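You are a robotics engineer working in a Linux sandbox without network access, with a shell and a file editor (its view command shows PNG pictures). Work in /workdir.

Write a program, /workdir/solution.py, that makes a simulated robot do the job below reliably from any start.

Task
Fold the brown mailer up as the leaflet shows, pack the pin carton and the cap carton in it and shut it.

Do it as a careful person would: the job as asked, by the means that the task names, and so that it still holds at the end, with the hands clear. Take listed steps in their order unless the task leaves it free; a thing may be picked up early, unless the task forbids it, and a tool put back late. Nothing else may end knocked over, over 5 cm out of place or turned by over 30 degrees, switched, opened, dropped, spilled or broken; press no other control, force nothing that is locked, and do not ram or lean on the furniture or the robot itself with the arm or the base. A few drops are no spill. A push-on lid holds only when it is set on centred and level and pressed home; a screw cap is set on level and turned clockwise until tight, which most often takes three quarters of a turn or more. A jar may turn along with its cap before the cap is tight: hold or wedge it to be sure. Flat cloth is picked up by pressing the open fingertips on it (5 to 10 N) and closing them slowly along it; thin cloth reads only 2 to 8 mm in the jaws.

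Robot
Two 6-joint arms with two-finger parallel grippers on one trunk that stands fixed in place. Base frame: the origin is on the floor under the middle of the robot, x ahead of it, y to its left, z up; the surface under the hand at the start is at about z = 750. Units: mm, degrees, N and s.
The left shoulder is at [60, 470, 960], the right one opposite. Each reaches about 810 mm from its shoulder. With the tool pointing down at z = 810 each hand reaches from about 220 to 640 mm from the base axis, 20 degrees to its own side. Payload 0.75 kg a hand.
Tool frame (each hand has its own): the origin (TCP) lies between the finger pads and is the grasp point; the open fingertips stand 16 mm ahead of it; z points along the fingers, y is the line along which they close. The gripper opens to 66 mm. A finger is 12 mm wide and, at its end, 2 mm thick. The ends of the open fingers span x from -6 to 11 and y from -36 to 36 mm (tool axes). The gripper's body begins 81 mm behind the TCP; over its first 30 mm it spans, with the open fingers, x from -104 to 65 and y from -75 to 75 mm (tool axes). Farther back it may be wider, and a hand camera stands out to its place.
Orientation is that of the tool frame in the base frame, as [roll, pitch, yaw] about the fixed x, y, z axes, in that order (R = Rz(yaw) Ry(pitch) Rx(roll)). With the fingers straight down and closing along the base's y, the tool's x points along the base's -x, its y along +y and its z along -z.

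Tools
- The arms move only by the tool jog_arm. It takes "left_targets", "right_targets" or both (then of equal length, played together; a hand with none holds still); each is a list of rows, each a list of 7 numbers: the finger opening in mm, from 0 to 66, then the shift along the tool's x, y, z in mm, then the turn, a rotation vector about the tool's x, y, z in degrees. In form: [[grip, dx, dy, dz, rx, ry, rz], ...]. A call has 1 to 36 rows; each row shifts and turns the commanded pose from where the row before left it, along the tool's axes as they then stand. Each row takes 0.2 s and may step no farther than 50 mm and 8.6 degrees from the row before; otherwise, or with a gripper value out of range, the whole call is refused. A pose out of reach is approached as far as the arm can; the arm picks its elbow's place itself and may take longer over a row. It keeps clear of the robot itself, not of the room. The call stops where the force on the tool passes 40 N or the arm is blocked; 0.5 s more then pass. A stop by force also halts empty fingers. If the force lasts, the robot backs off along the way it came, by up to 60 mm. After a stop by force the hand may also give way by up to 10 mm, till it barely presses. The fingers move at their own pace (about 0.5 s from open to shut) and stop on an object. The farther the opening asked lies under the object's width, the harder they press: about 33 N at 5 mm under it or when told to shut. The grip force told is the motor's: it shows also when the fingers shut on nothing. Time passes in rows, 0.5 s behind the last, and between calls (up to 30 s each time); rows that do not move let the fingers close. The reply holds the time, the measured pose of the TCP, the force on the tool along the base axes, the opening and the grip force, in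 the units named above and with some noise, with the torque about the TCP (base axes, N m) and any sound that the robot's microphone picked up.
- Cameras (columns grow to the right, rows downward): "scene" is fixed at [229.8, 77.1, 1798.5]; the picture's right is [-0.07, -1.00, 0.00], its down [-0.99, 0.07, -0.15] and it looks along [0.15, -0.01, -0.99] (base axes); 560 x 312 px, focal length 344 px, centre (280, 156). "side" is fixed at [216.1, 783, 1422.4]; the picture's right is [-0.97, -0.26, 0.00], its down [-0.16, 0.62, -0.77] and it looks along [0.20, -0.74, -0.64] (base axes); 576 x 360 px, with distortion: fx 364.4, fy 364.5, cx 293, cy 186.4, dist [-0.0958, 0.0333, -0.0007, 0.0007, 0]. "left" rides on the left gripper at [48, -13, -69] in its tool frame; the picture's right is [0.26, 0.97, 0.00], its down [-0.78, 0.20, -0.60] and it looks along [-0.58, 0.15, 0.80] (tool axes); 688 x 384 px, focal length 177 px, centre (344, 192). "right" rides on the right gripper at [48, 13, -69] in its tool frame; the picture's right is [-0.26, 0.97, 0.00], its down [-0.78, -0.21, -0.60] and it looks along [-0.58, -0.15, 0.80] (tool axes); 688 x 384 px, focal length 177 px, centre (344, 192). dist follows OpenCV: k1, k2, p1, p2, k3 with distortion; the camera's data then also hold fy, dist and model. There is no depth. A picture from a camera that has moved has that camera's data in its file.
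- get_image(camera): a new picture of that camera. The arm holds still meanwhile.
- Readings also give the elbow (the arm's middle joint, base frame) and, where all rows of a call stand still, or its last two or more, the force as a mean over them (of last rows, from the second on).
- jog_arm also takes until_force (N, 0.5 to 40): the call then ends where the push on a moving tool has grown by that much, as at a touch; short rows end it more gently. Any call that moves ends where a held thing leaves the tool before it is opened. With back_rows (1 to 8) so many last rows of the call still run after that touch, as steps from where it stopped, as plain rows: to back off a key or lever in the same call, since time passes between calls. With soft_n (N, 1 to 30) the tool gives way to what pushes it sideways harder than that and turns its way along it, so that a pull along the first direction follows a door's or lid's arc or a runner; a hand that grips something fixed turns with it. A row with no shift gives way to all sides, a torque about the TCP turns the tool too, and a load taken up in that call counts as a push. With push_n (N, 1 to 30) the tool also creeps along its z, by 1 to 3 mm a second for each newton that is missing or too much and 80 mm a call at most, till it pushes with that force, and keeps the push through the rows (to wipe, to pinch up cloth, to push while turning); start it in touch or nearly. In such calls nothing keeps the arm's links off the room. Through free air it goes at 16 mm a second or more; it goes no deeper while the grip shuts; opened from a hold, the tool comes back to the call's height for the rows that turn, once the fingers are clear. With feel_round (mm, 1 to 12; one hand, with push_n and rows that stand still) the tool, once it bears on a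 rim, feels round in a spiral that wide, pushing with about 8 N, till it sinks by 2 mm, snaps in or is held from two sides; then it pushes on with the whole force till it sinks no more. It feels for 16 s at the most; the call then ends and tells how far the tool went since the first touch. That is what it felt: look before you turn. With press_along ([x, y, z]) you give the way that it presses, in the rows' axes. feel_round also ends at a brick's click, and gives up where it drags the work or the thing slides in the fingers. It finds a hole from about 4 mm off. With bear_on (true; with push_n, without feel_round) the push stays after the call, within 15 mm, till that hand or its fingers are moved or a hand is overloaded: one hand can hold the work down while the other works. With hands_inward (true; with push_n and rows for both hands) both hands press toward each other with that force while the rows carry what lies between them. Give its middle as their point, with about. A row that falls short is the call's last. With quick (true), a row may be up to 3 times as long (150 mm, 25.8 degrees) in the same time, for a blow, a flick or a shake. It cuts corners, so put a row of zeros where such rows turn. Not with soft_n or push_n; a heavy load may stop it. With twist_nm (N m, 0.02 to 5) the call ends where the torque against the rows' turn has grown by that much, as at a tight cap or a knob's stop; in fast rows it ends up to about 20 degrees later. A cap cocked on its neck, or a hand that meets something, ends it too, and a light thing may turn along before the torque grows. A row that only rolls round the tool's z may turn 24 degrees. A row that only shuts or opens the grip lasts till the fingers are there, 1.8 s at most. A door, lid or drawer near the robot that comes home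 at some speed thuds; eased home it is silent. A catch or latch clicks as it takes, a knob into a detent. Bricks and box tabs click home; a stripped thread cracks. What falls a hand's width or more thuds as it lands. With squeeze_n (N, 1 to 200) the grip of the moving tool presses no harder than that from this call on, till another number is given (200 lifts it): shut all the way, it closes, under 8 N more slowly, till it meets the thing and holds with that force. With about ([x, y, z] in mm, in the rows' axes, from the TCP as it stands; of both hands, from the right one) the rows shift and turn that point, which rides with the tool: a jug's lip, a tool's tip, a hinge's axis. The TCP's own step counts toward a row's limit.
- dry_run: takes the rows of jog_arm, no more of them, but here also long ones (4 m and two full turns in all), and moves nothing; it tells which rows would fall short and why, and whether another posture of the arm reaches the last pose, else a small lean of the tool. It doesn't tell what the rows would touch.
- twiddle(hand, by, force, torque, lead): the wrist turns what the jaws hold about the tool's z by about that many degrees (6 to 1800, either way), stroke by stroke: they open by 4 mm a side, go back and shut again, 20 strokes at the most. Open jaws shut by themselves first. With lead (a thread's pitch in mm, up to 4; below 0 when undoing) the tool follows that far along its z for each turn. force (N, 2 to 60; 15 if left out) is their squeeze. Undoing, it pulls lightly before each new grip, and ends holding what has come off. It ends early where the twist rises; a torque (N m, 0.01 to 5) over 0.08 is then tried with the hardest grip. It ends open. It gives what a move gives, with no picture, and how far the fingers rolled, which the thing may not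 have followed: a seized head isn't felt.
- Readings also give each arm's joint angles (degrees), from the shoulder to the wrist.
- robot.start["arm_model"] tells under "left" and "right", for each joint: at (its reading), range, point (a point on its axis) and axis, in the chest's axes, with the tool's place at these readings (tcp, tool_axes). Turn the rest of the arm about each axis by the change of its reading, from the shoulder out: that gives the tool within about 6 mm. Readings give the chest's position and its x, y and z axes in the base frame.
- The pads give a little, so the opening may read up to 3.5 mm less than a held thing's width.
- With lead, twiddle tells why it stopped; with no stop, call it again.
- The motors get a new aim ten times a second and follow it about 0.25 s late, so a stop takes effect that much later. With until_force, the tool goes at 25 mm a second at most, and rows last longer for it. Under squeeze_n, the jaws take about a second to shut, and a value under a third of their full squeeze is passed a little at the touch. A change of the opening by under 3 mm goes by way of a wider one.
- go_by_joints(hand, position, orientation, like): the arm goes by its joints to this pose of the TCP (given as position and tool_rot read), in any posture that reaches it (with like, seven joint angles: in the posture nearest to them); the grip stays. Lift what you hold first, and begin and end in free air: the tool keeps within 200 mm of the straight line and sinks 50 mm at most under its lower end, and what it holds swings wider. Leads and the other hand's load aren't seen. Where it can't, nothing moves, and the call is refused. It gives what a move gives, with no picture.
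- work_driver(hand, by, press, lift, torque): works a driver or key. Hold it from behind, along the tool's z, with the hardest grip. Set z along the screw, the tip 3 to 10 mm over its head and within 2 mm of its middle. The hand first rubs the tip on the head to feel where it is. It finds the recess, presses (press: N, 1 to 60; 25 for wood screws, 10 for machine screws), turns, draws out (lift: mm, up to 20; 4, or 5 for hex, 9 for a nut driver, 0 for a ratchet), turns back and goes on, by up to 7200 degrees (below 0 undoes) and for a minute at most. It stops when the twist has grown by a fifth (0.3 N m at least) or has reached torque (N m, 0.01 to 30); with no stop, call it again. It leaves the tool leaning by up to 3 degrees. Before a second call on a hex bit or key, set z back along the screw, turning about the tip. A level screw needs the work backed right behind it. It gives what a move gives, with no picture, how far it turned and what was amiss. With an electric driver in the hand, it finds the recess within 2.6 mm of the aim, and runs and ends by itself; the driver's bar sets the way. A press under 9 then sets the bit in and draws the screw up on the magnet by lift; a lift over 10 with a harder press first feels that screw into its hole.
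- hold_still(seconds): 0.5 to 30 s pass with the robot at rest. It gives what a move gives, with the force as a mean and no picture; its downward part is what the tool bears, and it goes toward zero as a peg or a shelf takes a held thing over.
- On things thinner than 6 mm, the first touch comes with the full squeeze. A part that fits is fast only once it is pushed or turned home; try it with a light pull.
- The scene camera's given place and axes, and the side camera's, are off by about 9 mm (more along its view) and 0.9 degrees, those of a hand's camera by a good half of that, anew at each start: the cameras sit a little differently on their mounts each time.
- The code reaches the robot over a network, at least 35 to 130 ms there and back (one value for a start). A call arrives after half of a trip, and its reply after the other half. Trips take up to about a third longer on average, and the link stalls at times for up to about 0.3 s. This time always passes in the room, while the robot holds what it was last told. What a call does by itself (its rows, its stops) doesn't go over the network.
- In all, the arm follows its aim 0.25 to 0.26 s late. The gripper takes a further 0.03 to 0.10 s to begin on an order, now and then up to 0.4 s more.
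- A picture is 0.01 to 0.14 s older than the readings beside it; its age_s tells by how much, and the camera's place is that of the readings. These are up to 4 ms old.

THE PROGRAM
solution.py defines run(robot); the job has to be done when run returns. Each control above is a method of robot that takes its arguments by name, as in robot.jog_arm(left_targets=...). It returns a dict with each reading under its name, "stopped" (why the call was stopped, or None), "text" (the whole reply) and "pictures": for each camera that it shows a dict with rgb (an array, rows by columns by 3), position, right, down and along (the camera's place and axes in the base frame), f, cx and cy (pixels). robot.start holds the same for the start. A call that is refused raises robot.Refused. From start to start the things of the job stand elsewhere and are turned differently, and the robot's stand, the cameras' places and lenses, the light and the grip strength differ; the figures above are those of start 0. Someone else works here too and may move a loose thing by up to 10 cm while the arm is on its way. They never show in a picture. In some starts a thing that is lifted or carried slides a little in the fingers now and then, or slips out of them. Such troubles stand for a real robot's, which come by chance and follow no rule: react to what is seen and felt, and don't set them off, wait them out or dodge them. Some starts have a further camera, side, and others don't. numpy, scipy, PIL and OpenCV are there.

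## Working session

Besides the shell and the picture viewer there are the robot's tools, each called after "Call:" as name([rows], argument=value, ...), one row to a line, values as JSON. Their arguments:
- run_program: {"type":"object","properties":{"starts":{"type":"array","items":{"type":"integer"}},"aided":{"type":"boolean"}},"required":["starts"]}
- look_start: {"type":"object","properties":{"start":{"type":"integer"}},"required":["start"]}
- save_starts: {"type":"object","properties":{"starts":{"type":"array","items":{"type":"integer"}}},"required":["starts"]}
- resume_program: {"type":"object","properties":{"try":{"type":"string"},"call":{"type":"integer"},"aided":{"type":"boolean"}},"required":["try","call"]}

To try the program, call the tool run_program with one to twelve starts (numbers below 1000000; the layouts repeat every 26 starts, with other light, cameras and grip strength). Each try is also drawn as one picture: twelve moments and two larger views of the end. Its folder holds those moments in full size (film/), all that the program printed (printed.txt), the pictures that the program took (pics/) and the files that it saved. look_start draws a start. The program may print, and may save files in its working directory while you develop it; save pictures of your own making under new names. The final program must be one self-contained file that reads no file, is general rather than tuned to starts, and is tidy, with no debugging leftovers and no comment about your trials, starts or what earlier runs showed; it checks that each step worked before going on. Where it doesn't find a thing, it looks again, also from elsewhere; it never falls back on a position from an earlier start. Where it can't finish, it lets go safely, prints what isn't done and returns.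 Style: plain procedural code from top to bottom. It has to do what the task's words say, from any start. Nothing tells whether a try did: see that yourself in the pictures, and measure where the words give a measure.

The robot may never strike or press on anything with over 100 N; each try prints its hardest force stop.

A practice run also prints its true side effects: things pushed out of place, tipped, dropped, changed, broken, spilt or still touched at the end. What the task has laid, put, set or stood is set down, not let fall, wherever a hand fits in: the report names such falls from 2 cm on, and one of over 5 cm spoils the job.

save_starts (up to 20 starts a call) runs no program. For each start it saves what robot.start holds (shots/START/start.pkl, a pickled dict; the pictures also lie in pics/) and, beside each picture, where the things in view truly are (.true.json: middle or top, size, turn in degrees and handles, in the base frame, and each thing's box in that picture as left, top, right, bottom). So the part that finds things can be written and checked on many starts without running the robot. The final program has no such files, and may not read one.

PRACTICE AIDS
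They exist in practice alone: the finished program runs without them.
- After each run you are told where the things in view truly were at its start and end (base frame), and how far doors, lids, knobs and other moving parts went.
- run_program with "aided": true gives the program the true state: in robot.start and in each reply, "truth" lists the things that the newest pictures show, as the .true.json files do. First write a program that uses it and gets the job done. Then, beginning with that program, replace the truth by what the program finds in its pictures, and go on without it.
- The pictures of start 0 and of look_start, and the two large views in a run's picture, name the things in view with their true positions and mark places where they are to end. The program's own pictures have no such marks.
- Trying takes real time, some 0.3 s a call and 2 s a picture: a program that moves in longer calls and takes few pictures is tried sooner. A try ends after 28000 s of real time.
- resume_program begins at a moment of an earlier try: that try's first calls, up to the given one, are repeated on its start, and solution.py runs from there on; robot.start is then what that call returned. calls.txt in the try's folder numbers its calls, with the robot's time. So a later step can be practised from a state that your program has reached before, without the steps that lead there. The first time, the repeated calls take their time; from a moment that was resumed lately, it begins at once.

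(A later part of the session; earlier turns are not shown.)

```bash
cd /workdir && cat src/b_see.py
```

```text
# ---------------------------------------------------------------- the mailer's shape
# Its frame: the origin under the middle of the floor, a towards the lid, b to the left, z up.

CARD = 2.6
OUTLINES = {
    'floor': [(-51.5, -88.2), (51.5, -88.2), (51.5, 88.2), (-51.5, 88.2)],
    'front wall': [(-51.5, 84.8), (-110.4, 84.8), (-110.4, 9), (-104, 7), (-100.5, 0), (-104, -7), (-110.4, -9),
                   (-110.4, -84.8), (-51.5, -84.8)],
    'back wall': [(51.5, -84.8), (110.4, -84.8), (110.4, 84.8), (51.5, 84.8)],
    'lid': [(110.4, -76.9), (210, -76.9), (210, 76.9), (110.4, 76.9)],
    'tuck flap': [(210, -73), (247, -73), (258, -68), (263, -57), (263, 57), (258, 68), (247, 73), (210, 73)],
}
HINGES = {'front wall': ('floor', 0, -51.5), 'back wall': ('floor', 0, 51.5), 'lid': ('back wall', 0, 110.4),
          'tuck flap': ('lid', 0, 210.0)}                 # parent, the axis across the crease, the crease's place
SIDE_PARTS = {
    'wing': ('lid', 76.9, [(114, 76.9), (203, 76.9), (203, 81), (186, 126), (160, 126), (140, 116), (124, 101), (114, 84)]),
    'back ear': ('back wall', 84.8, [(54.5, 84.8), (108.5, 84.8), (107, 104), (92, 130.6), (58, 130.6), (54.5, 126)]),
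    'front ear': ('front wall', 84.8, [(-54.5, 84.8), (-108.5, 84.8), (-107, 104), (-92, 130.6), (-58, 130.6), (-54.5, 126)]),
    'outer wall': ('floor', 88.2, [(-51.5, 88.2), (51.5, 88.2), (51.5, 147.3), (-51.5, 147.3)]),
    'wall top': ('outer wall', 147.3, [(-48.5, 147.3), (48.5, 147.3), (48.5, 154), (-48.5, 154)]),
    'inner wall': ('wall top', 154.0, [(-48.5, 154), (48.5, 154), (46.3, 210), (10, 210), (9, 212.4),
                                       (-9, 212.4), (-10, 210), (-46.3, 210)]),
}
for _side, _sign in SIDE.items():
    for _name, (_parent, _crease, _outline) in SIDE_PARTS.items():
        OUTLINES[_side + ' ' + _name] = [(a, _sign * b) for a, b in _outline]
        HINGES[_side + ' ' + _name] = (_side + ' ' + _parent if _parent in SIDE_PARTS else _parent, 1, _sign * _crease)


def edge_samples(outline):
    """Points along both rims of a panel, and the rim's direction at each."""
    corners = np.array(outline, float)
    points, directions = [], []
    for first, second in zip(corners, np.roll(corners, -1, 0)):
        length = np.linalg.norm(second - first)
        count = max(1, int(length / 4))
        for share in (np.arange(count) + 0.5) / count:
            for z in (0, CARD):
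                points.append([*(first + share * (second - first)), z])
                directions.append([*((second - first) / length), 0])
    return np.array(points), np.array(directions)


SAMPLES = {name: edge_samples(outline) for name, outline in OUTLINES.items()}


def panel_poses(angles):
    poses = {'floor': (np.eye(3), np.zeros(3))}
    for name, (parent, across, crease) in HINGES.items():
        angle = np.radians(angles.get(name, 0.0)) * np.sign(crease)
        fold = np.eye(3)
        fold[across, across] = fold[2, 2] = np.cos(angle)
        fold[2, across], fold[across, 2] = np.sin(angle), -np.sin(angle)
        pivot = np.array([0, 0, CARD / 2])
        pivot[across] = crease
        rotation, origin = poses[parent]
        poses[name] = (rotation @ fold, origin + rotation @ (pivot - fold @ pivot))
    return poses


def rim_points(angles, along=0.0):
    poses = panel_poses(angles)
    return np.vstack([(points + along * directions) @ poses[name][0].T + poses[name][1]
                      for name, (points, directions) in SAMPLES.items()])


# ---------------------------------------------------------------- seeing

def take(name):
    """A picture: brown is about 1 on card and 0 on the table, clear is 0 where the black robot hides the view."""
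    return prepare(name, STATE['robot'].get_image(camera=name)['pictures'][name])


def prepare(name, picture):
    rgb, lens = picture['rgb'], (picture['f'], picture['cx'] - 0.5, picture['cy'] - 0.5)
    if 'dist' in picture:
        given, wanted = (np.array([[lens[0], 0, lens[1]], [0, f, lens[2]], [0, 0, 1]]) for f in (picture['fy'], lens[0]))
        rgb = cv2.undistort(rgb, given, np.array(picture['dist']), None, wanted)
    smooth = cv2.GaussianBlur(rgb.astype(np.float32), (0, 0), 0.7) + 6
    warmth = np.log(smooth[..., 0] / smooth[..., 2])
    redness = np.log(smooth[..., 0] / smooth[..., 1])
    light = smooth.max(2)
    counts, edges = np.histogram(warmth[light > 80], np.arange(-0.4, 1.2, 0.02))
    counts = np.convolve(counts, [1, 2, 3, 2, 1], 'same')
    grey = edges[np.argmax(np.sqrt(counts[:-18] * (counts[18:] + 0.002 * counts.max())) * (counts[:-18] + 1) ** 0.1)] + 0.01
    table = (np.abs(warmth - grey) < 0.04) & (light > 80)
    brown = (warmth - grey) / 0.36
    daylight = np.percentile(light[table], 70)
    clear = light > np.where(brown > 0.7, 0.22, 0.5) * daylight
    view = dict(name=name, brown=brown, clear=clear.astype(np.float32), lens=lens,
                blue=np.clip((grey - warmth) / 0.6, 0, 1) * (light > 50),
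                orange=np.clip((redness - np.median(redness[table]) - 0.03) / 0.35, 0, 1) * (light > 0.58 * daylight),
                axes=np.stack([picture['right'], picture['down'], picture['along']], 1), place=np.array(picture['position']))
    if name in SIDE:
        place, axes = STATE[name]['camera']
        rotation = view['axes'] @ axes.T
        view['joints'] = inverse(name, view['place'] - rotation @ place, Rotation.from_matrix(rotation).as_matrix())
    elif 'scene' in STATE:
        view['axes'], view['place'] = STATE['scene']
    return view


def camera_of(view, box, offsets=None, mount=None):
    """The camera's axes, place and lens in the frame of a mailer that lies at box = (x, y, yaw)."""
    axes, place = view['axes'], view['place']
    if view['name'] in SIDE:
        arm = STATE[view['name']]
        mount = arm['mount'] if mount is None else mount
        position, rotation = forward(view['name'], view['joints'] + (arm['offsets'] if offsets is None else offsets))[:2]
        axes, place = rotation @ arm['camera'][1] @ turn(mount[3:]), position + rotation @ (arm['camera'][0] + mount[:3])
    back = turn([0, 0, -box[2]])
    return back @ axes, back @ (place - [box[0], box[1], TABLE]), view['lens']


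def nudged(camera, by):
    return turn(by[3:6]) @ camera[0], camera[1] + by[:3], camera[2]


def project(camera, points):
    axes, place, (focal, column, row) = camera
    seen = (points - place) @ axes
    return np.array([column, row]) + focal * seen[..., :2] / np.maximum(seen[..., 2:], 8), seen[..., 2]


def sample(image, pixels):
    return map_coordinates(image, [pixels[..., 1], pixels[..., 0]], order=1)


def silhouette(camera, angles, shape):
    poses = panel_poses(angles)
    mask = np.zeros(shape, np.uint8)
    for name, outline in OUTLINES.items():
        corners = np.array(outline, float)
        rim = np.vstack([np.linspace(a, b, 4, endpoint=False) for a, b in zip(corners, np.roll(corners, -1, 0))])
        for z in (0, CARD / 2, CARD):
            pixels = project(camera, np.c_[rim, np.full(len(rim), z)] @ poses[name][0].T + poses[name][1])[0]
            cv2.fillPoly(mask, [np.round(np.clip(pixels, -4000, 4000) * 8).astype(np.int32)], 1, shift=3)
    return mask.astype(np.float32)


def rim_matches(view, camera, angles, reach):
    """Pair the model's outline with the nearest card-to-table edges of the picture, within reach pixels."""
    pixels, depth = project(camera, rim_points(angles))
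    tangent = project(camera, rim_points(angles, 1.0))[0] - pixels
    normal = tangent[:, ::-1] * [1, -1] / (np.linalg.norm(tangent, axis=1, keepdims=True) + 1e-9)
    mask = silhouette(camera, angles, view['brown'].shape)
    step = sample(mask, pixels - 1.6 * normal) - sample(mask, pixels + 1.6 * normal)
    normal *= np.where(step < 0, -1, 1)[:, None]
    outer = np.nonzero((np.abs(step) > 0.6) & (depth > 20) & (sample(mask, pixels + 5 * normal) < 0.3)
                       & (sample(mask, pixels - 4 * normal) > 0.7))[0]
    span = np.arange(-reach - 3, reach + 5)
    lines = pixels[outer, None] + span[None, :, None] * normal[outer, None]
    brown, clear = sample(view['brown'], lines), sample(view['clear'], lines) > 0.9
    k = np.arange(3, len(span) - 4)
    edge = ((brown[:, k] >= 0.5) & (brown[:, k + 1] < 0.5) & (brown[:, k - 2] > 0.65) & (brown[:, k - 2] < 1.7)
            & (brown[:, k + 3] < 0.4) & clear[:, k - 2] & clear[:, k] & clear[:, k + 1] & clear[:, k + 3])
    offset = span[k] + (brown[:, k] - 0.5) / np.maximum(brown[:, k] - brown[:, k + 1], 1e-6)
    nearest = np.argmin(np.where(edge, np.abs(offset), 1e9), 1)
    rows = np.arange(len(outer))
    found = edge[rows, nearest]
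    index = outer[found]
    visible = clear[:, reach] & clear[:, reach + 6]
    return index, normal[index], pixels[index] + offset[rows, nearest][found, None] * normal[index], outer[visible]


def misses(camera, points, matches):
    index, normal, pixels = matches[:3]
    return ((project(camera, points[index])[0] - pixels) * normal).sum(1)


def fit_outline(views, model, spread, reaches=(30, 22, 16, 11, 8, 6, 4, 3, 3)):
    """Adjust the parameters of model(x) -> (cameras, angles), each within about its spread, to the pictures' edges."""
    spread = np.array(spread, float)
    x = np.zeros(len(spread))
    for reach in reaches:
        cameras, angles = model(x * spread)
        matches = [rim_matches(view, camera, angles, reach) for view, camera in zip(views, cameras)]

        def errors(trial):
            cameras, angles = model(trial * spread)
            points = rim_points(angles)
            return np.concatenate([misses(camera, points, each) for camera, each in zip(cameras, matches)])

        error = errors(x)
        slopes = np.stack([(errors(x + 0.01 * unit) - error) * 100 for unit in np.eye(len(x))], 1)
        step, scale = np.zeros(len(x)), max(1.0, reach / 4)
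        for _ in range(4):
            weights = 1 / (1 + ((error + slopes @ step) / scale) ** 2) / (3 * scale) ** 2
            information = slopes.T @ (slopes * weights[:, None]) + np.eye(len(x))
            step = -np.linalg.solve(information, slopes.T @ (weights * error) + x)
        x = x + step
    share = len(error) / max(40, sum(len(each[3]) for each in matches))
    return x * spread, share, matches


def plan_view(view, image, height, cell, centre, half):
    """An image laid out on a level plane of the base frame, half cells each way: rows run along x, columns along y."""
    x, y = np.mgrid[-half[0]:half[0] + 1, -half[1]:half[1] + 1] * cell + np.reshape(centre[:2], (2, 1, 1))
    pixels, depth = project(camera_of(view, np.zeros(3)), np.stack([x, y, np.full(x.shape, height)], -1))
    return (sample(image, pixels) * (depth > 20)).astype(np.float32)


def card_votes(view):
    return np.where((view['brown'] > 0.5) & (view['brown'] < 2.2), 1.0, -1.0) * view['clear']


def find_mailer(view, near, span, yaws):
    """Search a picture for the mailer, folded as it is thought to be, within span mm; gives (x, y, yaw) and a score."""
    reach = int(span / 4)
    plan = plan_view(view, card_votes(view), 0, 4.0, near, (85 + reach, 85 + reach))
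    eye = camera_of(view, [*near[:2], 0])[1]
    poses = panel_poses(STATE['angles'])
    best = (-1e9, None)
    for yaw in yaws:
        shape = np.zeros((171, 171), np.float32)
        for name, outline in OUTLINES.items():
            corners = (np.c_[outline, np.full(len(outline), CARD / 2)] @ poses[name][0].T + poses[name][1]) @ turn([0, 0, yaw]).T
            shadow = eye[:2] + (corners[:, :2] - eye[:2]) * eye[2] / (eye[2] - corners[:, 2:])
            cv2.fillPoly(shape, [np.round((shadow[:, ::-1] / 4 + 85) * 8).astype(np.int32)], 1, shift=3)
        scores = cv2.matchTemplate(plan, 1.5 * shape - 0.5 * cv2.dilate(shape, np.ones((11, 11))), cv2.TM_CCORR) / shape.sum()
        row, column = np.unravel_index(np.argmax(scores), scores.shape)
        if scores[row, column] > best[0]:
            best = (scores[row, column], np.array([near[0] + 4.0 * (row - reach), near[1] + 4.0 * (column - reach), yaw]))
    return best[1], best[0]


def sight_blank(view):
    """The flat blank's place as one picture gives it, that picture's edge matches and its camera; None if it is not seen well."""
    box, score = find_mailer(view, (370, 0), 260, range(-66, 67, 3))
    camera = camera_of(view, box)
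    _, share, matches = fit_outline([view], lambda x: ([nudged(camera, x)], {}), [15, 15, 12, 4, 4, 4],
                                       (40, 30, 22, 16, 11, 8, 6, 4, 3, 3) if view['name'] in SIDE else (6, 4, 3, 2))
    return (box, matches[0]) if score > 0.2 and share > 0.65 and len(matches[0][0]) > 100 else None


def calibrate_scene(view):
    """Correct the fixed camera's pose by the blank, whose place the hands' cameras have given."""
    camera = camera_of(view, STATE['box'])
    by, share, _ = fit_outline([view], lambda x: ([nudged(camera, x)], {}), [9, 9, 14, 0.9, 0.9, 0.9], (16, 12, 8, 6, 4, 3, 2, 2))
    axes, place, _ = nudged(camera, by)
    if share > 0.7:
        STATE['scene'] = (box_axes() @ axes, to_base(place))
    return share > 0.7


def overlap(views, box, angles):
    return sum((card_votes(view) * silhouette(camera_of(view, box), angles, view['brown'].shape)).sum() for view in views)


def fit_mailer(views, spreads):
    """Refine the mailer's place and the named fold angles; gives the share of its outline that was found."""
    box, angles, count = STATE['box'], STATE['angles'], len(views)

    def model(x):
        cameras = [nudged(camera_of(view, box + x[:3]), np.r_[x[3 + 3 * k:6 + 3 * k], 0, 0, 0]) for k, view in enumerate(views)]
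        return cameras, {**angles, **{name: angles.get(name, 0) + by for name, by in zip(spreads, x[3 + 3 * count:])}}

    x, share, _ = fit_outline(views, model, [10, 10, 5] + [0.8] * 3 * count + list(spreads.values()), (9, 7, 5, 4, 3, 2, 2))
    STATE.update(box=box + x[:3], angles=model(x)[1])
    return share


def solve_calibration(sightings):
    """Fit the blank's place and each arm's joint offsets and camera mount; gives each picture's mean miss."""
    spread = np.array([100, 100, 30] + [1.5, 1, 1, 4, 2, 3, 5, 5, 5, 0.6, 0.6, 0.6] * 2, float)
    start = np.r_[np.median([box for _, box, _ in sightings], 0), np.zeros(24)]
    points = rim_points({})

    def errors(x):
        own = {'left': x[3:15], 'right': x[15:]}
        return [misses(camera_of(view, x[:3], own[view['name']][:6], own[view['name']][6:]), points, matches)
                for view, _, matches in sightings]

    x = least_squares(lambda x: np.concatenate([each / 8 for each in errors(x)] + [(x - start) / spread]), start, x_scale=spread).x
    STATE['box'] = x[:3]
    STATE['left'].update(offsets=x[3:9], mount=x[9:15])
    STATE['right'].update(offsets=x[15:21], mount=x[21:])
    return [np.abs(each).mean() for each in errors(x)]


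def calibrate():
    """Look at the flat blank from several postures of each arm, to learn where it lies and how arms and cameras misread."""
    postures = [((-60, 30, 130), 0, 0, 180), ((-30, 150, 75), 90, 45, 180), ((-30, 40, 100), 135, 35, 180),
                ((0, 120, 105), 0, 0, 90), ((0, 100, 85), 90, 40, 90)]
    take_aim()
    for hand in SIDE:
        rest(hand)
    guess = (sight_blank(take('scene')) or [np.array([350.0, 0, 0])])[0]
    sightings = []
    for hand, side in SIDE.items():
        for (a, b, z), towards, lean, camera in postures:
            STATE['box'] = np.array([np.clip(guess[0], 330, 400), side * np.clip(side * guess[1], -20, 45), 0])
            jump(hand, (a, side * b, z), own(hand, towards, lean, camera), grip=66)
            view = take(hand)
            sighting = sight_blank(view)
            if sighting:
                sightings.append((view, *sighting))
                guess = sighting[0]
        rest(hand)
    while True:
        require(all(sum(view['name'] == hand for view, _, _ in sightings) >= 4 for hand in SIDE), 'the blank was not seen well enough')
        miss = solve_calibration(sightings)
        tell('cal %s %s' % (f0(miss, 1), f0(STATE['box'], 1)))
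        if max(miss) < 1.5:
            break
        del sightings[int(np.argmax(miss))]
    STATE.pop('scene', None)
    require(calibrate_scene(take('scene')), 'the fixed camera does not show the blank where the hands saw it')


def angle(name):
    return STATE['angles'].get(name, 0.0)


def choose(views, choices):
    """Of several sets of fold angles, adopt the one whose outline covers the card in the pictures best."""
    STATE['angles'] = max(({**STATE['angles'], **choice} for choice in choices), key=lambda each: overlap(views, STATE['box'], each))


def locate(hand=None, unsure=(), here=False):
    """Find the mailer anew, from above and with one hand's camera; unsure lists, for doubtful folds, how they may stand.

    Gives how far, in mm, it was from where it was thought to be."""
    if hand and not here:
        jump(hand, (10, 225 * SIDE[hand], 200), own(hand, 90, 50, 90), grip=66)
    views = [take(name) for name in ('scene', hand) if name]
    before = STATE['box']
    for choices in unsure:
        choose(views, choices)
    angles = STATE['angles']
    found = find_mailer(views[0], before, 132, before[2] + np.arange(-45, 46, 3))[0]
    moved = overlap(views[:1], found, angles) > 1.05 * overlap(views[:1], before, angles)
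    fits = []
    for box in [before] + [found] * int(moved):
        STATE.update(box=box, angles=angles)
        spreads = {name: 4 for name in ('back wall', 'front wall') if angle(name) > 20}
        if angle('back wall') > 20:
            spreads.update({name: 3 for name in ('lid', 'tuck flap', 'left wing', 'right wing')})
        for _ in range(2 if unsure else 1):
            for choices in unsure:
                choose(views, choices)
                spreads.update({name: 10 for name in choices[0] if name in spreads})
            share = fit_mailer(views, spreads)
        fits.append((share, STATE['box'], STATE['angles']))
    share, STATE['box'], STATE['angles'] = max(fits, key=lambda fit: fit[0])
    report(views, share)
    require(share > 0.45, 'the mailer is not seen as it should be')
    return np.linalg.norm((STATE['box'] - before) * [1, 1, 2])


def one_of(name, *angles):
    return [{name: each} for each in angles]


def check_place():
    """A last look before a hand comes down on the mailer."""
    require(locate() < 20, 'the mailer has moved')
```

```bash
cd /workdir && cat src/d_pack.py src/e_shut.py
```

```text
# ---------------------------------------------------------------- the cartons

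CARTONS = {'left': ('pin carton', 'blue', (80.0, 54.0, 17.0)), 'right': ('cap carton', 'orange', (66.0, 46.0, 18.0))}
SWEPT = ((230, 520, 265), (340, 410, 360), (200, 555, 215), (200, 650, 135))        # x from, x to and |y| of where the work passes low


def find_carton(view, hand, near, span, cell, yaws, lift=0.0):
    """Search a picture for a carton's top, a coloured frame round a white label; gives (x, y, yaw) and a score."""
    _, colour, (length, width, height) = CARTONS[hand]
    half, reach = int(56 / cell), (np.array(span) / cell).astype(int)
    plan = plan_view(view, view[colour], height + lift, cell, near, half + reach)
    plan = cv2.morphologyEx(plan, cv2.MORPH_TOPHAT, cv2.getStructuringElement(cv2.MORPH_ELLIPSE, (int(27 / cell) | 1,) * 2))
    x, y = np.mgrid[-half:half + 1, -half:half + 1] * cell
    blur = max(cell, 0.6 * np.linalg.norm(camera_of(view, [*near[:2], 0])[1]) / view['lens'][0])
    best = (-1.0, None)
    for yaw in yaws:
        along, across = (np.abs(x * way[0] + y * way[1]) for way in (heading(yaw), heading(yaw + 90)))
        top, label = (np.clip(0.5 + np.minimum(share * length / 2 - along, share * width / 2 - across) / blur / 2.5, 0, 1)
                      for share in (1.0, 0.78))
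        frame = (top - label - (top - label).mean()).astype(np.float32)
        power = cv2.matchTemplate(plan ** 2, np.ones_like(frame), cv2.TM_CCORR)
        scores = cv2.matchTemplate(plan, frame, cv2.TM_CCORR) / np.sqrt((power + 0.002 * frame.size) * (frame ** 2).sum())
        row, column = np.unravel_index(np.argmax(scores), scores.shape)
        if scores[row, column] > best[0]:
            best = (scores[row, column], np.array([near[0] + cell * (row - reach[0]), near[1] + cell * (column - reach[1]), yaw]))
    return best[1], best[0]


def seek_carton(hand):
    """Where a carton lies on the table, seen from above or else by a hand's camera."""
    for camera in ('scene', hand, OTHER[hand]):
        if camera in SIDE:
            jump(camera, to_box((400, 270 * SIDE[camera], TABLE + 280)), box_axes().T @ own(camera, 90, 0, 90), grip=66)
        place, score = find_carton(take(camera), hand, (440, 0), (240, 590), 3.0, range(0, 180, 6)); tell('seek %s %.2f' % (f0(place), score))
        if camera in SIDE:
            rest(camera)
        if score > (0.55 if camera in SIDE else 0.42):
            return place
    raise Trouble('the %s is not to be seen' % CARTONS[hand][0])


def sight_carton(hand, near):
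    """A close look with the hand's own camera at a carton on the table."""
    view = take(hand)
    place = find_carton(view, hand, near, (120, 120), 3.0, near[2] + np.arange(-90, 90, 6))[0]
    place, score = find_carton(view, hand, place, (7, 7), 1.0, place[2] + np.arange(-6, 7, 1.5)); tell('sight %s %.2f' % (f0(place - near), score))
    require(score > 0.5, 'the %s is not under the hand' % CARTONS[hand][0])
    return place


def grasp_axes(yaw, tilt):
    """Fingers closing across a carton whose length lies along yaw; the camera is at that end and the body leans away from it."""
    return turn([0, 0, yaw]) @ turn([0, -tilt, 0]) @ tilted(0, 0, 0)


def over(place, height, tilt, grip=None):
    """The waypoint of a hand that grasps a carton at place = (x, y, yaw) of the base frame."""
    return way(to_box((*place[:2], TABLE + height)), box_axes().T @ grasp_axes(place[2], tilt), grip)


def clear_of_box(point, rotation):
    """Whether the gripper, its fingertips at a point of the base frame, keeps off the box and its upright lid."""
    outline = np.vstack([GRIPPER, (GRIPPER + np.roll(GRIPPER, 2, 0)) / 2, [(-110, 0, -138), (3, 36, 16), (3, -36, 16)]])
    a, b, z = np.array([to_box(point + rotation @ (each - fingertip(0, 0))) for each in outline]).T
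    walls = (np.abs(a) < 58) & (np.abs(b) < 95) & (z < 68)
    lid = (np.abs(a - 52) < 28) & (np.abs(b) < 140) & (z < 225)
    return angle('back wall') < 30 or not (walls | lid).any()


def graspable(hand, place, tilt):
    poses = [(np.array([*place[:2], TABLE + height]), grasp_axes(place[2], tilt)) for height in (5, 80)]
    return all(within_reach(hand, *pose) and clear_of_box(*pose) for pose in poses)


def easy_yaw(hand, place):
    """Of the two ways round to grasp a carton, the one from which the wrist can turn it into the box."""
    x, y = place[:2] - shoulder(hand)[:2]
    bearing = np.degrees(np.arctan2(y, x))
    return bearing + SIDE[hand] * ((SIDE[hand] * (place[2] - bearing) - 30) % 180 + 30)


def holding(hand):
    return abs(opening(hand) - CARTONS[hand][2][1]) < 6


def pick(hand, place, tilt):
    """Grasp the carton that lies at place and lift it a little."""
    jump(hand, *over(place, 85, tilt)[:2], grip=66)
    for height, slip in ((30, 20), (6, 8)):
        seen = sight_carton(hand, place)
        require(np.linalg.norm(seen - place) < slip, 'the %s has moved' % CARTONS[hand][0])
        place = seen
        move(hand, [over(place, height, tilt)], pace=0.4 * height + 4)
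    require(lag(hand)[2] < 6, 'a finger came down on the %s' % CARTONS[hand][0])
    move(hand, [way(grip=CARTONS[hand][2][1] - 6), way(), way(), way()], pace=10); tell('grasp', hand)
    require(holding(hand), 'the %s is not in the fingers' % CARTONS[hand][0])
    STATE[hand]['holds'] = 'carton'
    move(hand, [over(place, 21, tilt)], pace=8); tell('lift', hand)
    return place


def in_the_way(hand, place, margin):
    length, width, _ = CARTONS[hand][2]
    for along, across in np.mgrid[-0.5:0.6:0.5, -0.5:0.6:0.5].reshape(2, -1).T:
        x, y, _ = to_base((along * length, across * width, 0), place)
        spot = tuple(float(v) for v in to_box((x, y, TABLE))[:2])
        if (any(near - margin < x < far + margin and abs(y) < wide + margin for near, far, wide in SWEPT)
                or any(cv2.pointPolygonTest(np.array(each, np.float32), spot, True) > -margin for each in OUTLINES.values())):
            return True
    return False


def park(hand, place):
    """Carry a carton, low over the table, to where it is out of the hands' way and lies well for packing.

    The table may end on the left, and cables lie on the right, so it goes little farther out than it was."""
    side = SIDE[hand]
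    widest = np.clip(place[1] + 25, 268, 390) if hand == 'left' else 345
    spots = [np.array([x, side * y, side * yaw]) for x in range(470, 590, 15) for y in np.arange(widest, 245, -15) for yaw in (40, 15, 90)]
    spots.sort(key=lambda spot: np.linalg.norm(spot[:2] - place[:2]) + 3 * max(0, spot[0] - 500))
    for spot in [each for each in spots if graspable(hand, each, 12) and not in_the_way(hand, each, 9)][:6]:
        for tilt in (12, -12, 0, 24, -24, 34, -34):
            for swivel in (spot[2] - place[2] + 90) % 180 - np.array([90, 270, -90]):
                for yaw in (place[2], place[2] + 180):
                    route = np.linspace([*place[:2], yaw], [*spot[:2], yaw + swivel], 13)
                    if abs(swivel) < 140 and all(graspable(hand, each, tilt) for each in route):
                        pick(hand, route[0], tilt)
                        move(hand, [over(each, 21, tilt) for each in route[3::3]], pace=14)
                        require(holding(hand), 'the %s slipped out of the fingers' % CARTONS[hand][0])
                        move(hand, [over(route[-1], 5.5, tilt)], pace=4); tell('parked', hand)
                        STATE[hand]['holds'] = None
                        move(hand, [way(grip=66), way(), way(), over(route[-1], 85, tilt)], pace=15)
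                        rest(hand)
                        return
    raise Trouble('the %s lies out of reach' % CARTONS[hand][0])


def clear_carton(hand):
    """See that a carton lies out of the way of the folding."""
    locate()
    place = seek_carton(hand)
    if in_the_way(hand, place, 3):
        park(hand, place)
        require(not in_the_way(hand, seek_carton(hand), -5), 'it does not lie where it was put')


def packed(view, hand):
    """Where a carton lies in the box, in the mailer's frame; None if it is not in it."""
    place, score = find_carton(view, hand, STATE['box'], (45, 75), 1.5, STATE['box'][2] + np.arange(-90, 90, 6), CARD); tell('packed %s %.2f' % (f0(to_box((*place[:2], TABLE))), score))
    point = to_box((*place[:2], TABLE))
    return point if score > 0.5 and abs(point[0]) < 30 and abs(point[1]) < 60 else None


def look_inside(hand):
    jump(hand, (-45, 130 * SIDE[hand], 170), own(hand, 120, 38, 110), grip=66)
    return take(hand)


def stow(hand, place, lift):
    """Carry the carton held at place over the side wall and set it down on its half of the floor, or lift mm higher.

    In the box the hand leans inwards, to keep its outer finger off the wall."""
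    side, width = SIDE[hand], CARTONS[hand][2][1]
    b = side * (57 - width / 2)

    def leaning(degrees):
        return turn([side * degrees, 0, 0]) @ grasp_axes(0, 12)

    beside = [*to_base((np.clip(where(hand)[0], 10, 130), side * 295, 0))[:2], STATE['box'][2]]
    move(hand, [over(each, 24, 12) for each in np.linspace(place, beside, 5)[1:]] + [way((10, side * 190, 24))], pace=16)
    check_place()
    move(hand, [way((0, side * 160, 80), leaning(0)), way((0, b + side, 80))], pace=20); tell('above', hand)
    require(holding(hand), 'the %s slipped out of the fingers' % CARTONS[hand][0])
    tip = where(hand)
    place, score = find_carton(take(hand), hand, to_base(tip), (30, 8), 1.5, STATE['box'][2] + np.arange(-9, 10, 3), tip[2] - 6)
    a = 1 + (np.clip(tip[0] - to_box((*place[:2], TABLE))[0], -22, 16) if score > 0.4 else 0); tell('held %.1f %.2f' % (a, score))
    move(hand, [way((a, b + side, 30 + lift), leaning(4)), way((a, b, 16 + lift), leaning(5)), way((a, b, 9.5 + lift))], pace=6); tell('down', hand)
    require(lag(hand)[2] < 9, 'the %s caught on something' % CARTONS[hand][0])
    STATE[hand]['holds'] = None
    move(hand, [way(None, leaning(8), width + 4), way(), way()], pace=6); tell('open', hand)
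    move(hand, [way((a, b, 34 + lift))], pace=6)
    move(hand, [way((-5, b + side * 3, 90), leaning(0)), way((-30, side * 150, 130))], pace=20); tell('out', hand)


def pack(hand):
    for each in SIDE:
        free_hand(each)
    locate()
    if np.abs((STATE['box'] - HOME) / (20, 20, 7)).max() > 1:
        clamp_front_wall('left' if STATE['box'][1] > 0 else 'right', 88)
        for each in SIDE:
            free_hand(each)
    locate(hand)
    view = look_inside(hand)
    if packed(view, hand) is None:
        other = packed(view, OTHER[hand])
        rest(hand)
        for _ in range(2):
            place = seek_carton(hand)
            place[2] = easy_yaw(hand, place)
            if graspable(hand, place, 12):
                break
            park(hand, place)
        stow(hand, pick(hand, place, 12), 18 if other is not None and SIDE[hand] * other[1] > -16 else 0)
        locate(hand)
        require(packed(look_inside(hand), hand) is not None, 'it is not seen in the box')
    rest(hand)

# ---------------------------------------------------------------- the lid

def clamp_side_wall(hand):
    """Pinch a finished side wall from the front and press it down."""
    side = SIDE[hand]
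    rotation = turn([side * 3, 0, 0]) @ tilted(180, 40)
    point = np.array([-4, side * 85, 41])
    free_hand(OTHER[hand])
    locate()
    jump(hand, point - 120 * rotation[:, 2] + [0, side * 70, 0], rotation, grip=34)
    check_place()
    move(hand, [way(point - 100 * rotation[:, 2], rotation), way(point)], pace=18)
    move(hand, [way(grip=16), way(grip=0), way(), way()], pace=10)
    require(5 < opening(hand) < 15, 'the side wall is not in the fingers')
    STATE[hand]['holds'] = 'side wall'
    press_down(hand, 15, HOME + (16, 0, 0))


def fold_tuck(hand):
    """Pinch the tuck flap's end from the side and roll the wrist."""
    side, start = SIDE[hand], int(angle('tuck flap'))

    def at(degrees, grip, out=0):
        point, rotation = handle('tuck flap', (243, 55 * side), -108 * side, {**STATE['angles'], 'tuck flap': degrees}, side)
        return way(point - out * rotation[:, 2] + 2 * UP, rotation, grip)

    jump(hand, *at(start, 56, 130)[:2], grip=56)
    move(hand, [at(start, 56 if start < 30 else 36)], pace=20)
    pinch(hand, 'tuck flap')
    move(hand, [at(each, 0) for each in np.linspace(start, 125, 25)], pace=9); tell('125', hand)
    pause(6)
    move(hand, [at(each, 0) for each in range(120, 74, -5)] + [at(75, 24), way(), at(75, 24, 40), at(75, 24, 130)], pace=14); tell('tuck', hand)
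    STATE['angles']['tuck flap'] = 72


def fold_wing(hand):
    """The front finger of the open hand sweeps the wing round; then the hand closes over wing and lid, like a peg."""
    side = SIDE[hand]
    rotation = own(hand, 90, 72, 90)
    front = 1 if rotation[0, 1] < 0 else -1

    def at(a, b, grip=66):
        return way((a, side * b, 112), rotation, grip)

    jump(hand, (86, 215 * side, 130), rotation, front, 66)
    move(hand, [at(86, 110)], front, pace=20)
    move(hand, [at(40, 108), at(10, 102)], front, pace=6); tell('forward', hand, front)
    move(hand, [at(5, 90), at(8, 75), at(18, 58, 60), at(28, 47, 45)], front, pace=5); tell('round', hand, front)
    move(hand, [at(38, 47, 16), way()], front, pace=4); tell('peg', hand, front)
    pause(8)
    move(hand, [at(24, 52, 50), at(16, 75, 60), at(16, 100, 60), at(16, 200, 60)], front, pace=10); tell('wing', hand, front)
    STATE['angles'].update({hand + ' wing': 88, 'back wall': 88, 'lid': 0})


def fold_flaps(hand):
    """Fold the wing on this hand's side, and the tuck flap if it still stands up."""
    flaps = [one_of('tuck flap', 0, 25, 50, 72), one_of(hand + ' wing', 0, 15, 40, 65, 88)]
    clamp_side_wall(OTHER[hand])
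    locate(hand, flaps)
    if angle('tuck flap') < 55:
        fold_tuck(hand)
    fold_wing(hand)
    locate(hand, flaps)
    require(angle('tuck flap') > 55 and angle(hand + ' wing') > 75, 'they spring back too far')


def pin_front_wall(hand):
    """Press the shut fingers across the front wall's top edge, clear of the wings' way."""
    rotation = own(hand, 145, 48, 235)
    spot = np.array([-42, 20 * SIDE[hand], 58])
    jump(hand, (-55, 70 * SIDE[hand], 115), rotation, grip=0)
    check_place()
    move(hand, [way(spot + 16 * UP, rotation)], pace=15)
    move(hand, [way(spot), way(push=-14 * UP)], pace=3); tell('pinned', hand)
    require(lag(hand)[2] > -5, 'the finger missed the front wall')


def lid_slope():
    """How far the lid has come down: 0 is upright, 90 is shut."""
    return angle('back wall') + angle('lid') - 90


def straddle(slope, tuck, spare=0, out=0):
    """The waypoint at which one of the right hand's fingertips lies on the lid and the other on the tuck flap."""
    angles = {**STATE['angles'], 'lid': slope + 90 - angle('back wall'), 'tuck flap': tuck}
    rear, front = (on_panel(panel, (a, -25), angles) for panel, a in (('lid', 178), ('tuck flap', 242)))
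    lean = np.degrees(np.arctan2(rear[2] - front[2], rear[0] - front[0]))
    rotation = turn([0, -lean, 0]) @ own('right', 90, np.interp(slope, [5, 47, 72], [55, 28, 8]), 90)
    return way((rear + front) / 2 - out * rotation[:, 2], rotation, min(66, np.linalg.norm(rear - front) + spare))


def steer_lid(stages):
    """Lead the straddled lid and tuck flap through pairs of angles, making up for how far the hand trails."""
    lead = np.zeros(3)
    for slope, tuck in stages:
        if slope > lid_slope() - 4:
            point, rotation, grip, _ = straddle(slope, tuck)
            move('right', [way(point + lead, rotation, grip)], pace=5); tell('%d %d %s' % (slope, tuck, f0(where('right') - point)), 'right')
            require(where('right')[2] - point[2] < 14, 'the lid caught on the box')
            lead = np.clip(lead + 0.8 * (point - where('right')), -10, 10)
            STATE['angles'].update({'back wall': 91, 'lid': slope - 1, 'tuck flap': tuck})


def lower_lid():
    """Bring the lid down with the tuck flap bent under it, so that flap and wings go inside."""
    held = lid_slope() < 36
    if held:
        pin_front_wall('left')
        locate('right', here=True)
    point, rotation, grip, _ = straddle(lid_slope(), angle('tuck flap'), 20, 110)
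    jump('right', point, rotation, grip=grip)
    move('right', [straddle(lid_slope(), angle('tuck flap'), 20)], pace=15); tell('round', 'right')
    steer_lid([(4, 80), (14, 94), (24, 104), (32, 111), (40, 116), (46, 119)])
    if held:
        tell('holder', 'left')
        move('left', [way(push=np.zeros(3)), way(where('left') + (-6, 6, 8)), way((-52, 50, 95)), way((-55, 150, 145))], pace=12)
    steer_lid([(55, 121), (63, 121), (69, 118), (72, 116)])
    rest('left')


def press_lid():
    """Press the lid home with the rear finger of the open hand."""
    rotation = own('right', 90, 0, 90)
    rear = 1 if rotation[0, 1] > 0 else -1

    def at(slope, lean, grip, rise=0, push=None):
        angles = {**STATE['angles'], 'lid': slope + 90 - angle('back wall')}
        return way(on_panel('lid', (178, -14), angles) + rise * UP, turn([0, -lean, 0]) @ rotation, grip, push)

    if where('right')[2] > 130:
        jump('right', *at(lid_slope(), 0, 66, 70)[:2], rear, 66)
    move('right', [at(max(77, lid_slope()), 12, 54), at(84, 0, 66)], rear, pace=4); tell('82', 'right', rear)
    move('right', [at(90, -5, 66, 0, -7 * UP)], rear, pace=3); tell('90', 'right', rear)
    pause(8)
    move('right', [way(push=np.zeros(3)), way(where('right', rear) + 20 * UP)], rear, pace=3)
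    move('right', [way(where('right', rear) + 120 * UP)], rear); tell('end')


def shut_lid():
    stands = [[{'lid': lid, 'tuck flap': tuck} for lid in (0, 15, 30, 42, 52) for tuck in (60, 73)]
              + [{'lid': lid, 'tuck flap': tuck} for lid, tuck in ((66, 102), (78, 97), (90, 90))]]
    for hand in SIDE:
        free_hand(hand)
    locate('right', stands)
    if lid_slope() < 61:
        lower_lid()
    if lid_slope() < 85:
        press_lid()
        locate('right', stands)
    require(lid_slope() >= 85, 'it does not stay shut')
```

```bash
cd /workdir && cat src/f_main.py src/z_dev.py; cat lg mk.sh; cat tools/ed.py
```

```text
# ---------------------------------------------------------------- the job

def back_off():
    """Set down or let go of whatever the hands hold, and take them away."""
    for hand in SIDE:
        try:
            if STATE[hand]['holds'] == 'carton' and holding(hand):
                tip = where(hand)
                if abs(tip[1]) < 170 and tip[2] > 30:
                    move(hand, [way((tip[0], tip[1], 85)), way((0, 190 * SIDE[hand], 85))])
                move(hand, [way((*where(hand)[:2], 6))], pace=8)
            if where(hand)[2] < 190:
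                release(hand)
                move(hand, [way(where(hand) + (0, 40 * SIDE[hand], 40))])
        except Trouble as trouble:
            print('The %s hand could not draw back: %s' % (hand, trouble))
        STATE[hand]['holds'] = None
    try:
        for hand in SIDE:
            rest(hand)
        take_aim()
    except Trouble as trouble:
        print('The hands could not go to rest: %s' % trouble)


def attempt(title, step, *arguments):
    """Try a step a few times; each step begins by looking at how things stand and ends by checking its result."""
    for _ in range(4):
        try:
            step(*arguments)
            return True
        except Trouble as trouble:
            print('Trying to %s: %s' % (title, trouble)); tell()
            back_off()
    return False


def find_blank():
    calibrate()
    STATE['first x'] = STATE['box'][0]


STEPS = [('find the blank', find_blank),
         ('move the pin carton aside', clear_carton, 'left'),
         ('move the cap carton aside', clear_carton, 'right'),
         ('raise the back wall', raise_back_wall),
         ('raise the front wall', raise_front_wall),
         ('fold in the right ears', fold_ears, 'right'),
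         ('fold in the left ears', fold_ears, 'left'),
         ('roll the left side wall over', roll_side_wall, 'left'),
         ('roll the right side wall over', roll_side_wall, 'right'),
         ('pack the pin carton', pack, 'left'),
         ('pack the cap carton', pack, 'right'),
         ('fold the tuck flap and the left wing', fold_flaps, 'left'),
         ('fold the right wing', fold_flaps, 'right'),
         ('shut the lid', shut_lid)]


def run(robot):
    wake(robot)
    for number, step in enumerate(STEPS):
        if not attempt(*step):
            print('Not done: ' + '; '.join(each[0] for each in STEPS[number:]))
            return
    back_off()
    print('The mailer is folded, packed and shut.')

# ================= development only
import pickle, glob
np.set_printoptions(suppress=True, precision=1, linewidth=150)
import builtins
say = builtins.print
def logprint(*a):
    with open('log.txt', 'a') as f: say(*a, file=f)
DEV = dict(n=0, log=[], truth={})
class Proxy:
    def __init__(s, r): s.r = r; s.start = r.start; s.Refused = r.Refused
    def __getattr__(s, k):
        def call(**kw):
            r = getattr(s.r, k)(**kw); DEV['n'] += 1
            DEV['truth'] = {t['name']: t for t in r.get('truth', [])} or DEV['truth']
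            if k == 'get_image':
                pickle.dump((r, {a: b for a, b in STATE.items() if a not in ('robot', 'reply')}), open('p%d_%s.pkl' % (DEV['n'], kw['camera']), 'wb'))
            else:
                snd = [l[:200] for l in r['text'].split('\n') if any(w in l.lower() for w in ('sound', 'heard', 'short', 'reach', 'clear of'))]
                if snd: print('   #', DEV['n'], *snd)
                DEV['log'].append((DEV['n'], k, {h: dict(STATE[h]) for h in SIDE}, {a: b for a, b in r.items() if a not in ('pictures', 'text')}))
            return r
        return call
SH = {'left':'L','right':'R','front':'f','back':'b','outer':'out','inner':'in','wall':'','ear':'e','top':'top','lid':'lid','wing':'w','tuck':'tuck','flap':''}
def f0(v, n=0): return '(' + ' '.join('%.*f' % (n, x) for x in v) + ')'
def parts():
    o = []; s = ''
    for n, t in DEV['truth'].items():
        if 'now' in t and abs(t['now']) > 1 and not any(w in n for w in DEV.get('hide', ())): o.append(''.join(SH[w] for w in n.split()[2:]) + '=%d' % round(t['now']))
        elif n == 'brown mailer':
            q = to_box(t['centre']); s = '[%d %d %d y%d%s] ' % (round(q[0]), round(q[1]), round(q[2]), round(t['yaw'] + 90 - STATE['box'][2]), ' t%d' % t['tilt'] if t['tilt'] > 1 else '')
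    return s + ' '.join(sorted(o))
def felt(hand): return box_axes().T @ np.array(STATE['reply'][hand + '_ft_force'])
def tell(tag='', h=None, finger=0):
    s = '%d %s' % (DEV['n'], tag)
    if h:
        p, R = STATE[h]['goal']; g = to_box(p + R @ fingertip(finger, STATE[h]['grip'])); w = where(h, finger)
        s += ' %s%s e%s F%s' % (h[0], f0(w), f0(w - g, 1), f0(felt(h)))
        if STATE[h]['grip'] < STATE['reply'][h + '_grip_width'] - 1: s += ' g%.1f' % STATE['reply'][h + '_grip_width']
    print(s, parts())
def ang(n): return DEV['truth'].get('brown mailer '+n,{}).get('now',-999)
def pic(c, tag=''):
    STATE['robot'].get_image(camera=c); tell('pic ' + c + ' ' + tag)
def mark(name):
    pickle.dump(({a: b for a, b in STATE.items() if a not in ('robot', 'reply')}, DEV['n']), open('mark_%s.pkl' % name, 'wb')); print('== mark', name, 'call', DEV['n'])
def rundir(run):
    r = str(run).split('.'); return glob.glob('/workdir/runs/%03d_' % int(r[0]) + ('start' + r[1] if r[1:] else '*'))[0]
def resume(robot, run, name):
    st, DEV['n'] = pickle.load(open(rundir(run) + '/mark_%s.pkl' % name, 'rb'))
    STATE.update(st); STATE.update(robot=Proxy(robot), reply=robot.start); DEV['truth'] = {t['name']: t for t in robot.start.get('truth', [])}
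def begin(robot):
    wake(Proxy(robot)); DEV['truth'] = {t['name']: t for t in robot.start.get('truth', [])}
def run(robot):
    globals()['print'] = logprint
    try: trial(robot)
    except Trouble as e: say('TROUBLE', e); tell()
    finally: pickle.dump(DEV['log'], open('log.pkl', 'wb'))
def dry(hand, point, R, grip, finger):
    R = box_axes() @ R; p = to_base(point) - R @ fingertip(finger, grip); p0, R0 = read_pose(hand)
    r = STATE['robot'].r.dry_run(**{hand + '_targets': [[float(grip), *map(float, R0.T @ (p - p0)), *map(float, turn_of(R0.T @ R))]]})
    return r['text']
def retruth(off=(2,0)):
    t = DEV['truth']['brown mailer']; STATE['box'] = np.array([t['centre'][0]+off[0], t['centre'][1]+off[1], t['yaw']+90.])
def DEVHOOK(*a): pass
def resume_pic(robot, run, n):
    st = pickle.load(open(glob.glob(rundir(run) + '/p%d_*.pkl' % n)[0], 'rb'))[1]; DEV['n'] = n
    STATE.update(st); STATE.update(robot=Proxy(robot), reply=robot.start); DEV['truth'] = {t['name']: t for t in robot.start.get('truth', [])}

def true_carton(hand):
    t = DEV['truth'][CARTONS[hand][0]]; return to_box(t['centre'])[:2], t['yaw'] - STATE['box'][2]
def cartons(): print('  ', *['%s%s y%d t%d' % (n[:3], f0(to_box(t['centre'])), t['yaw'] - STATE['box'][2], t['tilt']) for n, t in DEV['truth'].items() if 'carton' in n])

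def report(views, share):
    s = 'LOC %s %s sh%.2f' % ('+'.join(v['name'][0] for v in views), f0(STATE['box'], 1), share)
    s += ' {' + ' '.join(''.join(SH[w] for w in n.split()) + '=%d' % round(a) for n, a in sorted(STATE['angles'].items()) if abs(a) > 2 and (len(views) > 1 or n.split()[0] not in SIDE)) + '}'
    tell(s)
def chain(robot, first=0, last=99, tries=4):
    import time
    t0 = time.time()
    for k, (title, step, *args) in enumerate(STEPS[first:last], first):
        n = 0
        for n in range(tries):
            try: step(*args); break
            except Trouble as e: print('!! %s: %s' % (title, e)); tell(); DEV.setdefault('fails', []).append('%d:%s' % (k, str(e)[:50])); back_off()
        else:
            print('GAVE UP', k, title); break
        mark('s%d' % k)
    else:
        if last >= len(STEPS): back_off()
    say('SUMMARY step', k, 't', STATE['reply']['t'], 'real', int(time.time() - t0), DEV.get('fails', ''), parts())
#!/bin/bash
# lg run.start from-mark to-mark [hide-regex]
d=$(ls -d /workdir/runs/$(printf %03d ${1%.*})_start${1#*.})
awk -v a="== mark s$2 " -v b="== mark s$3 " -v f=$2 'BEGIN{p=(f<0)} index($0,b){p=0} p{print} index($0,a){p=1}' $d/log.txt | sed -E "s/ ?\b(${4:-XXX})=-?[0-9]+//g" | cut -c1-${W:-175}
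#!/bin/bash
cat /workdir/src/[a-y]_*.py /workdir/src/z_dev.py - > /workdir/solution.py; python3 -m py_compile /workdir/solution.py
def ed(f,*pairs):
    p='/workdir/src/'+f+'.py'; s=open(p).read()
    for a,b in zip(pairs[::2],pairs[1::2]):
        assert s.count(a)==1,(s.count(a),a); s=s.replace(a,b)
    open(p,'w').write(s)
def fn(f,name,text):
    import re
    p='/workdir/src/'+f+'.py'; s=open(p).read()
    m=re.search(r'^def %s\(.*?(?=^\S|\Z)'%name,s.replace('\n\n\n#','\n\n\n#'),re.S|re.M) if False else None
    i=s.index('\ndef %s('%name)+1; m=re.search(r'\n\n\n(?=\S)',s[i:]); j=i+m.start() if m else len(s)
    open(p,'w').write(s[:i]+text.strip('\n')+(s[j:] if m else '\n'))
```

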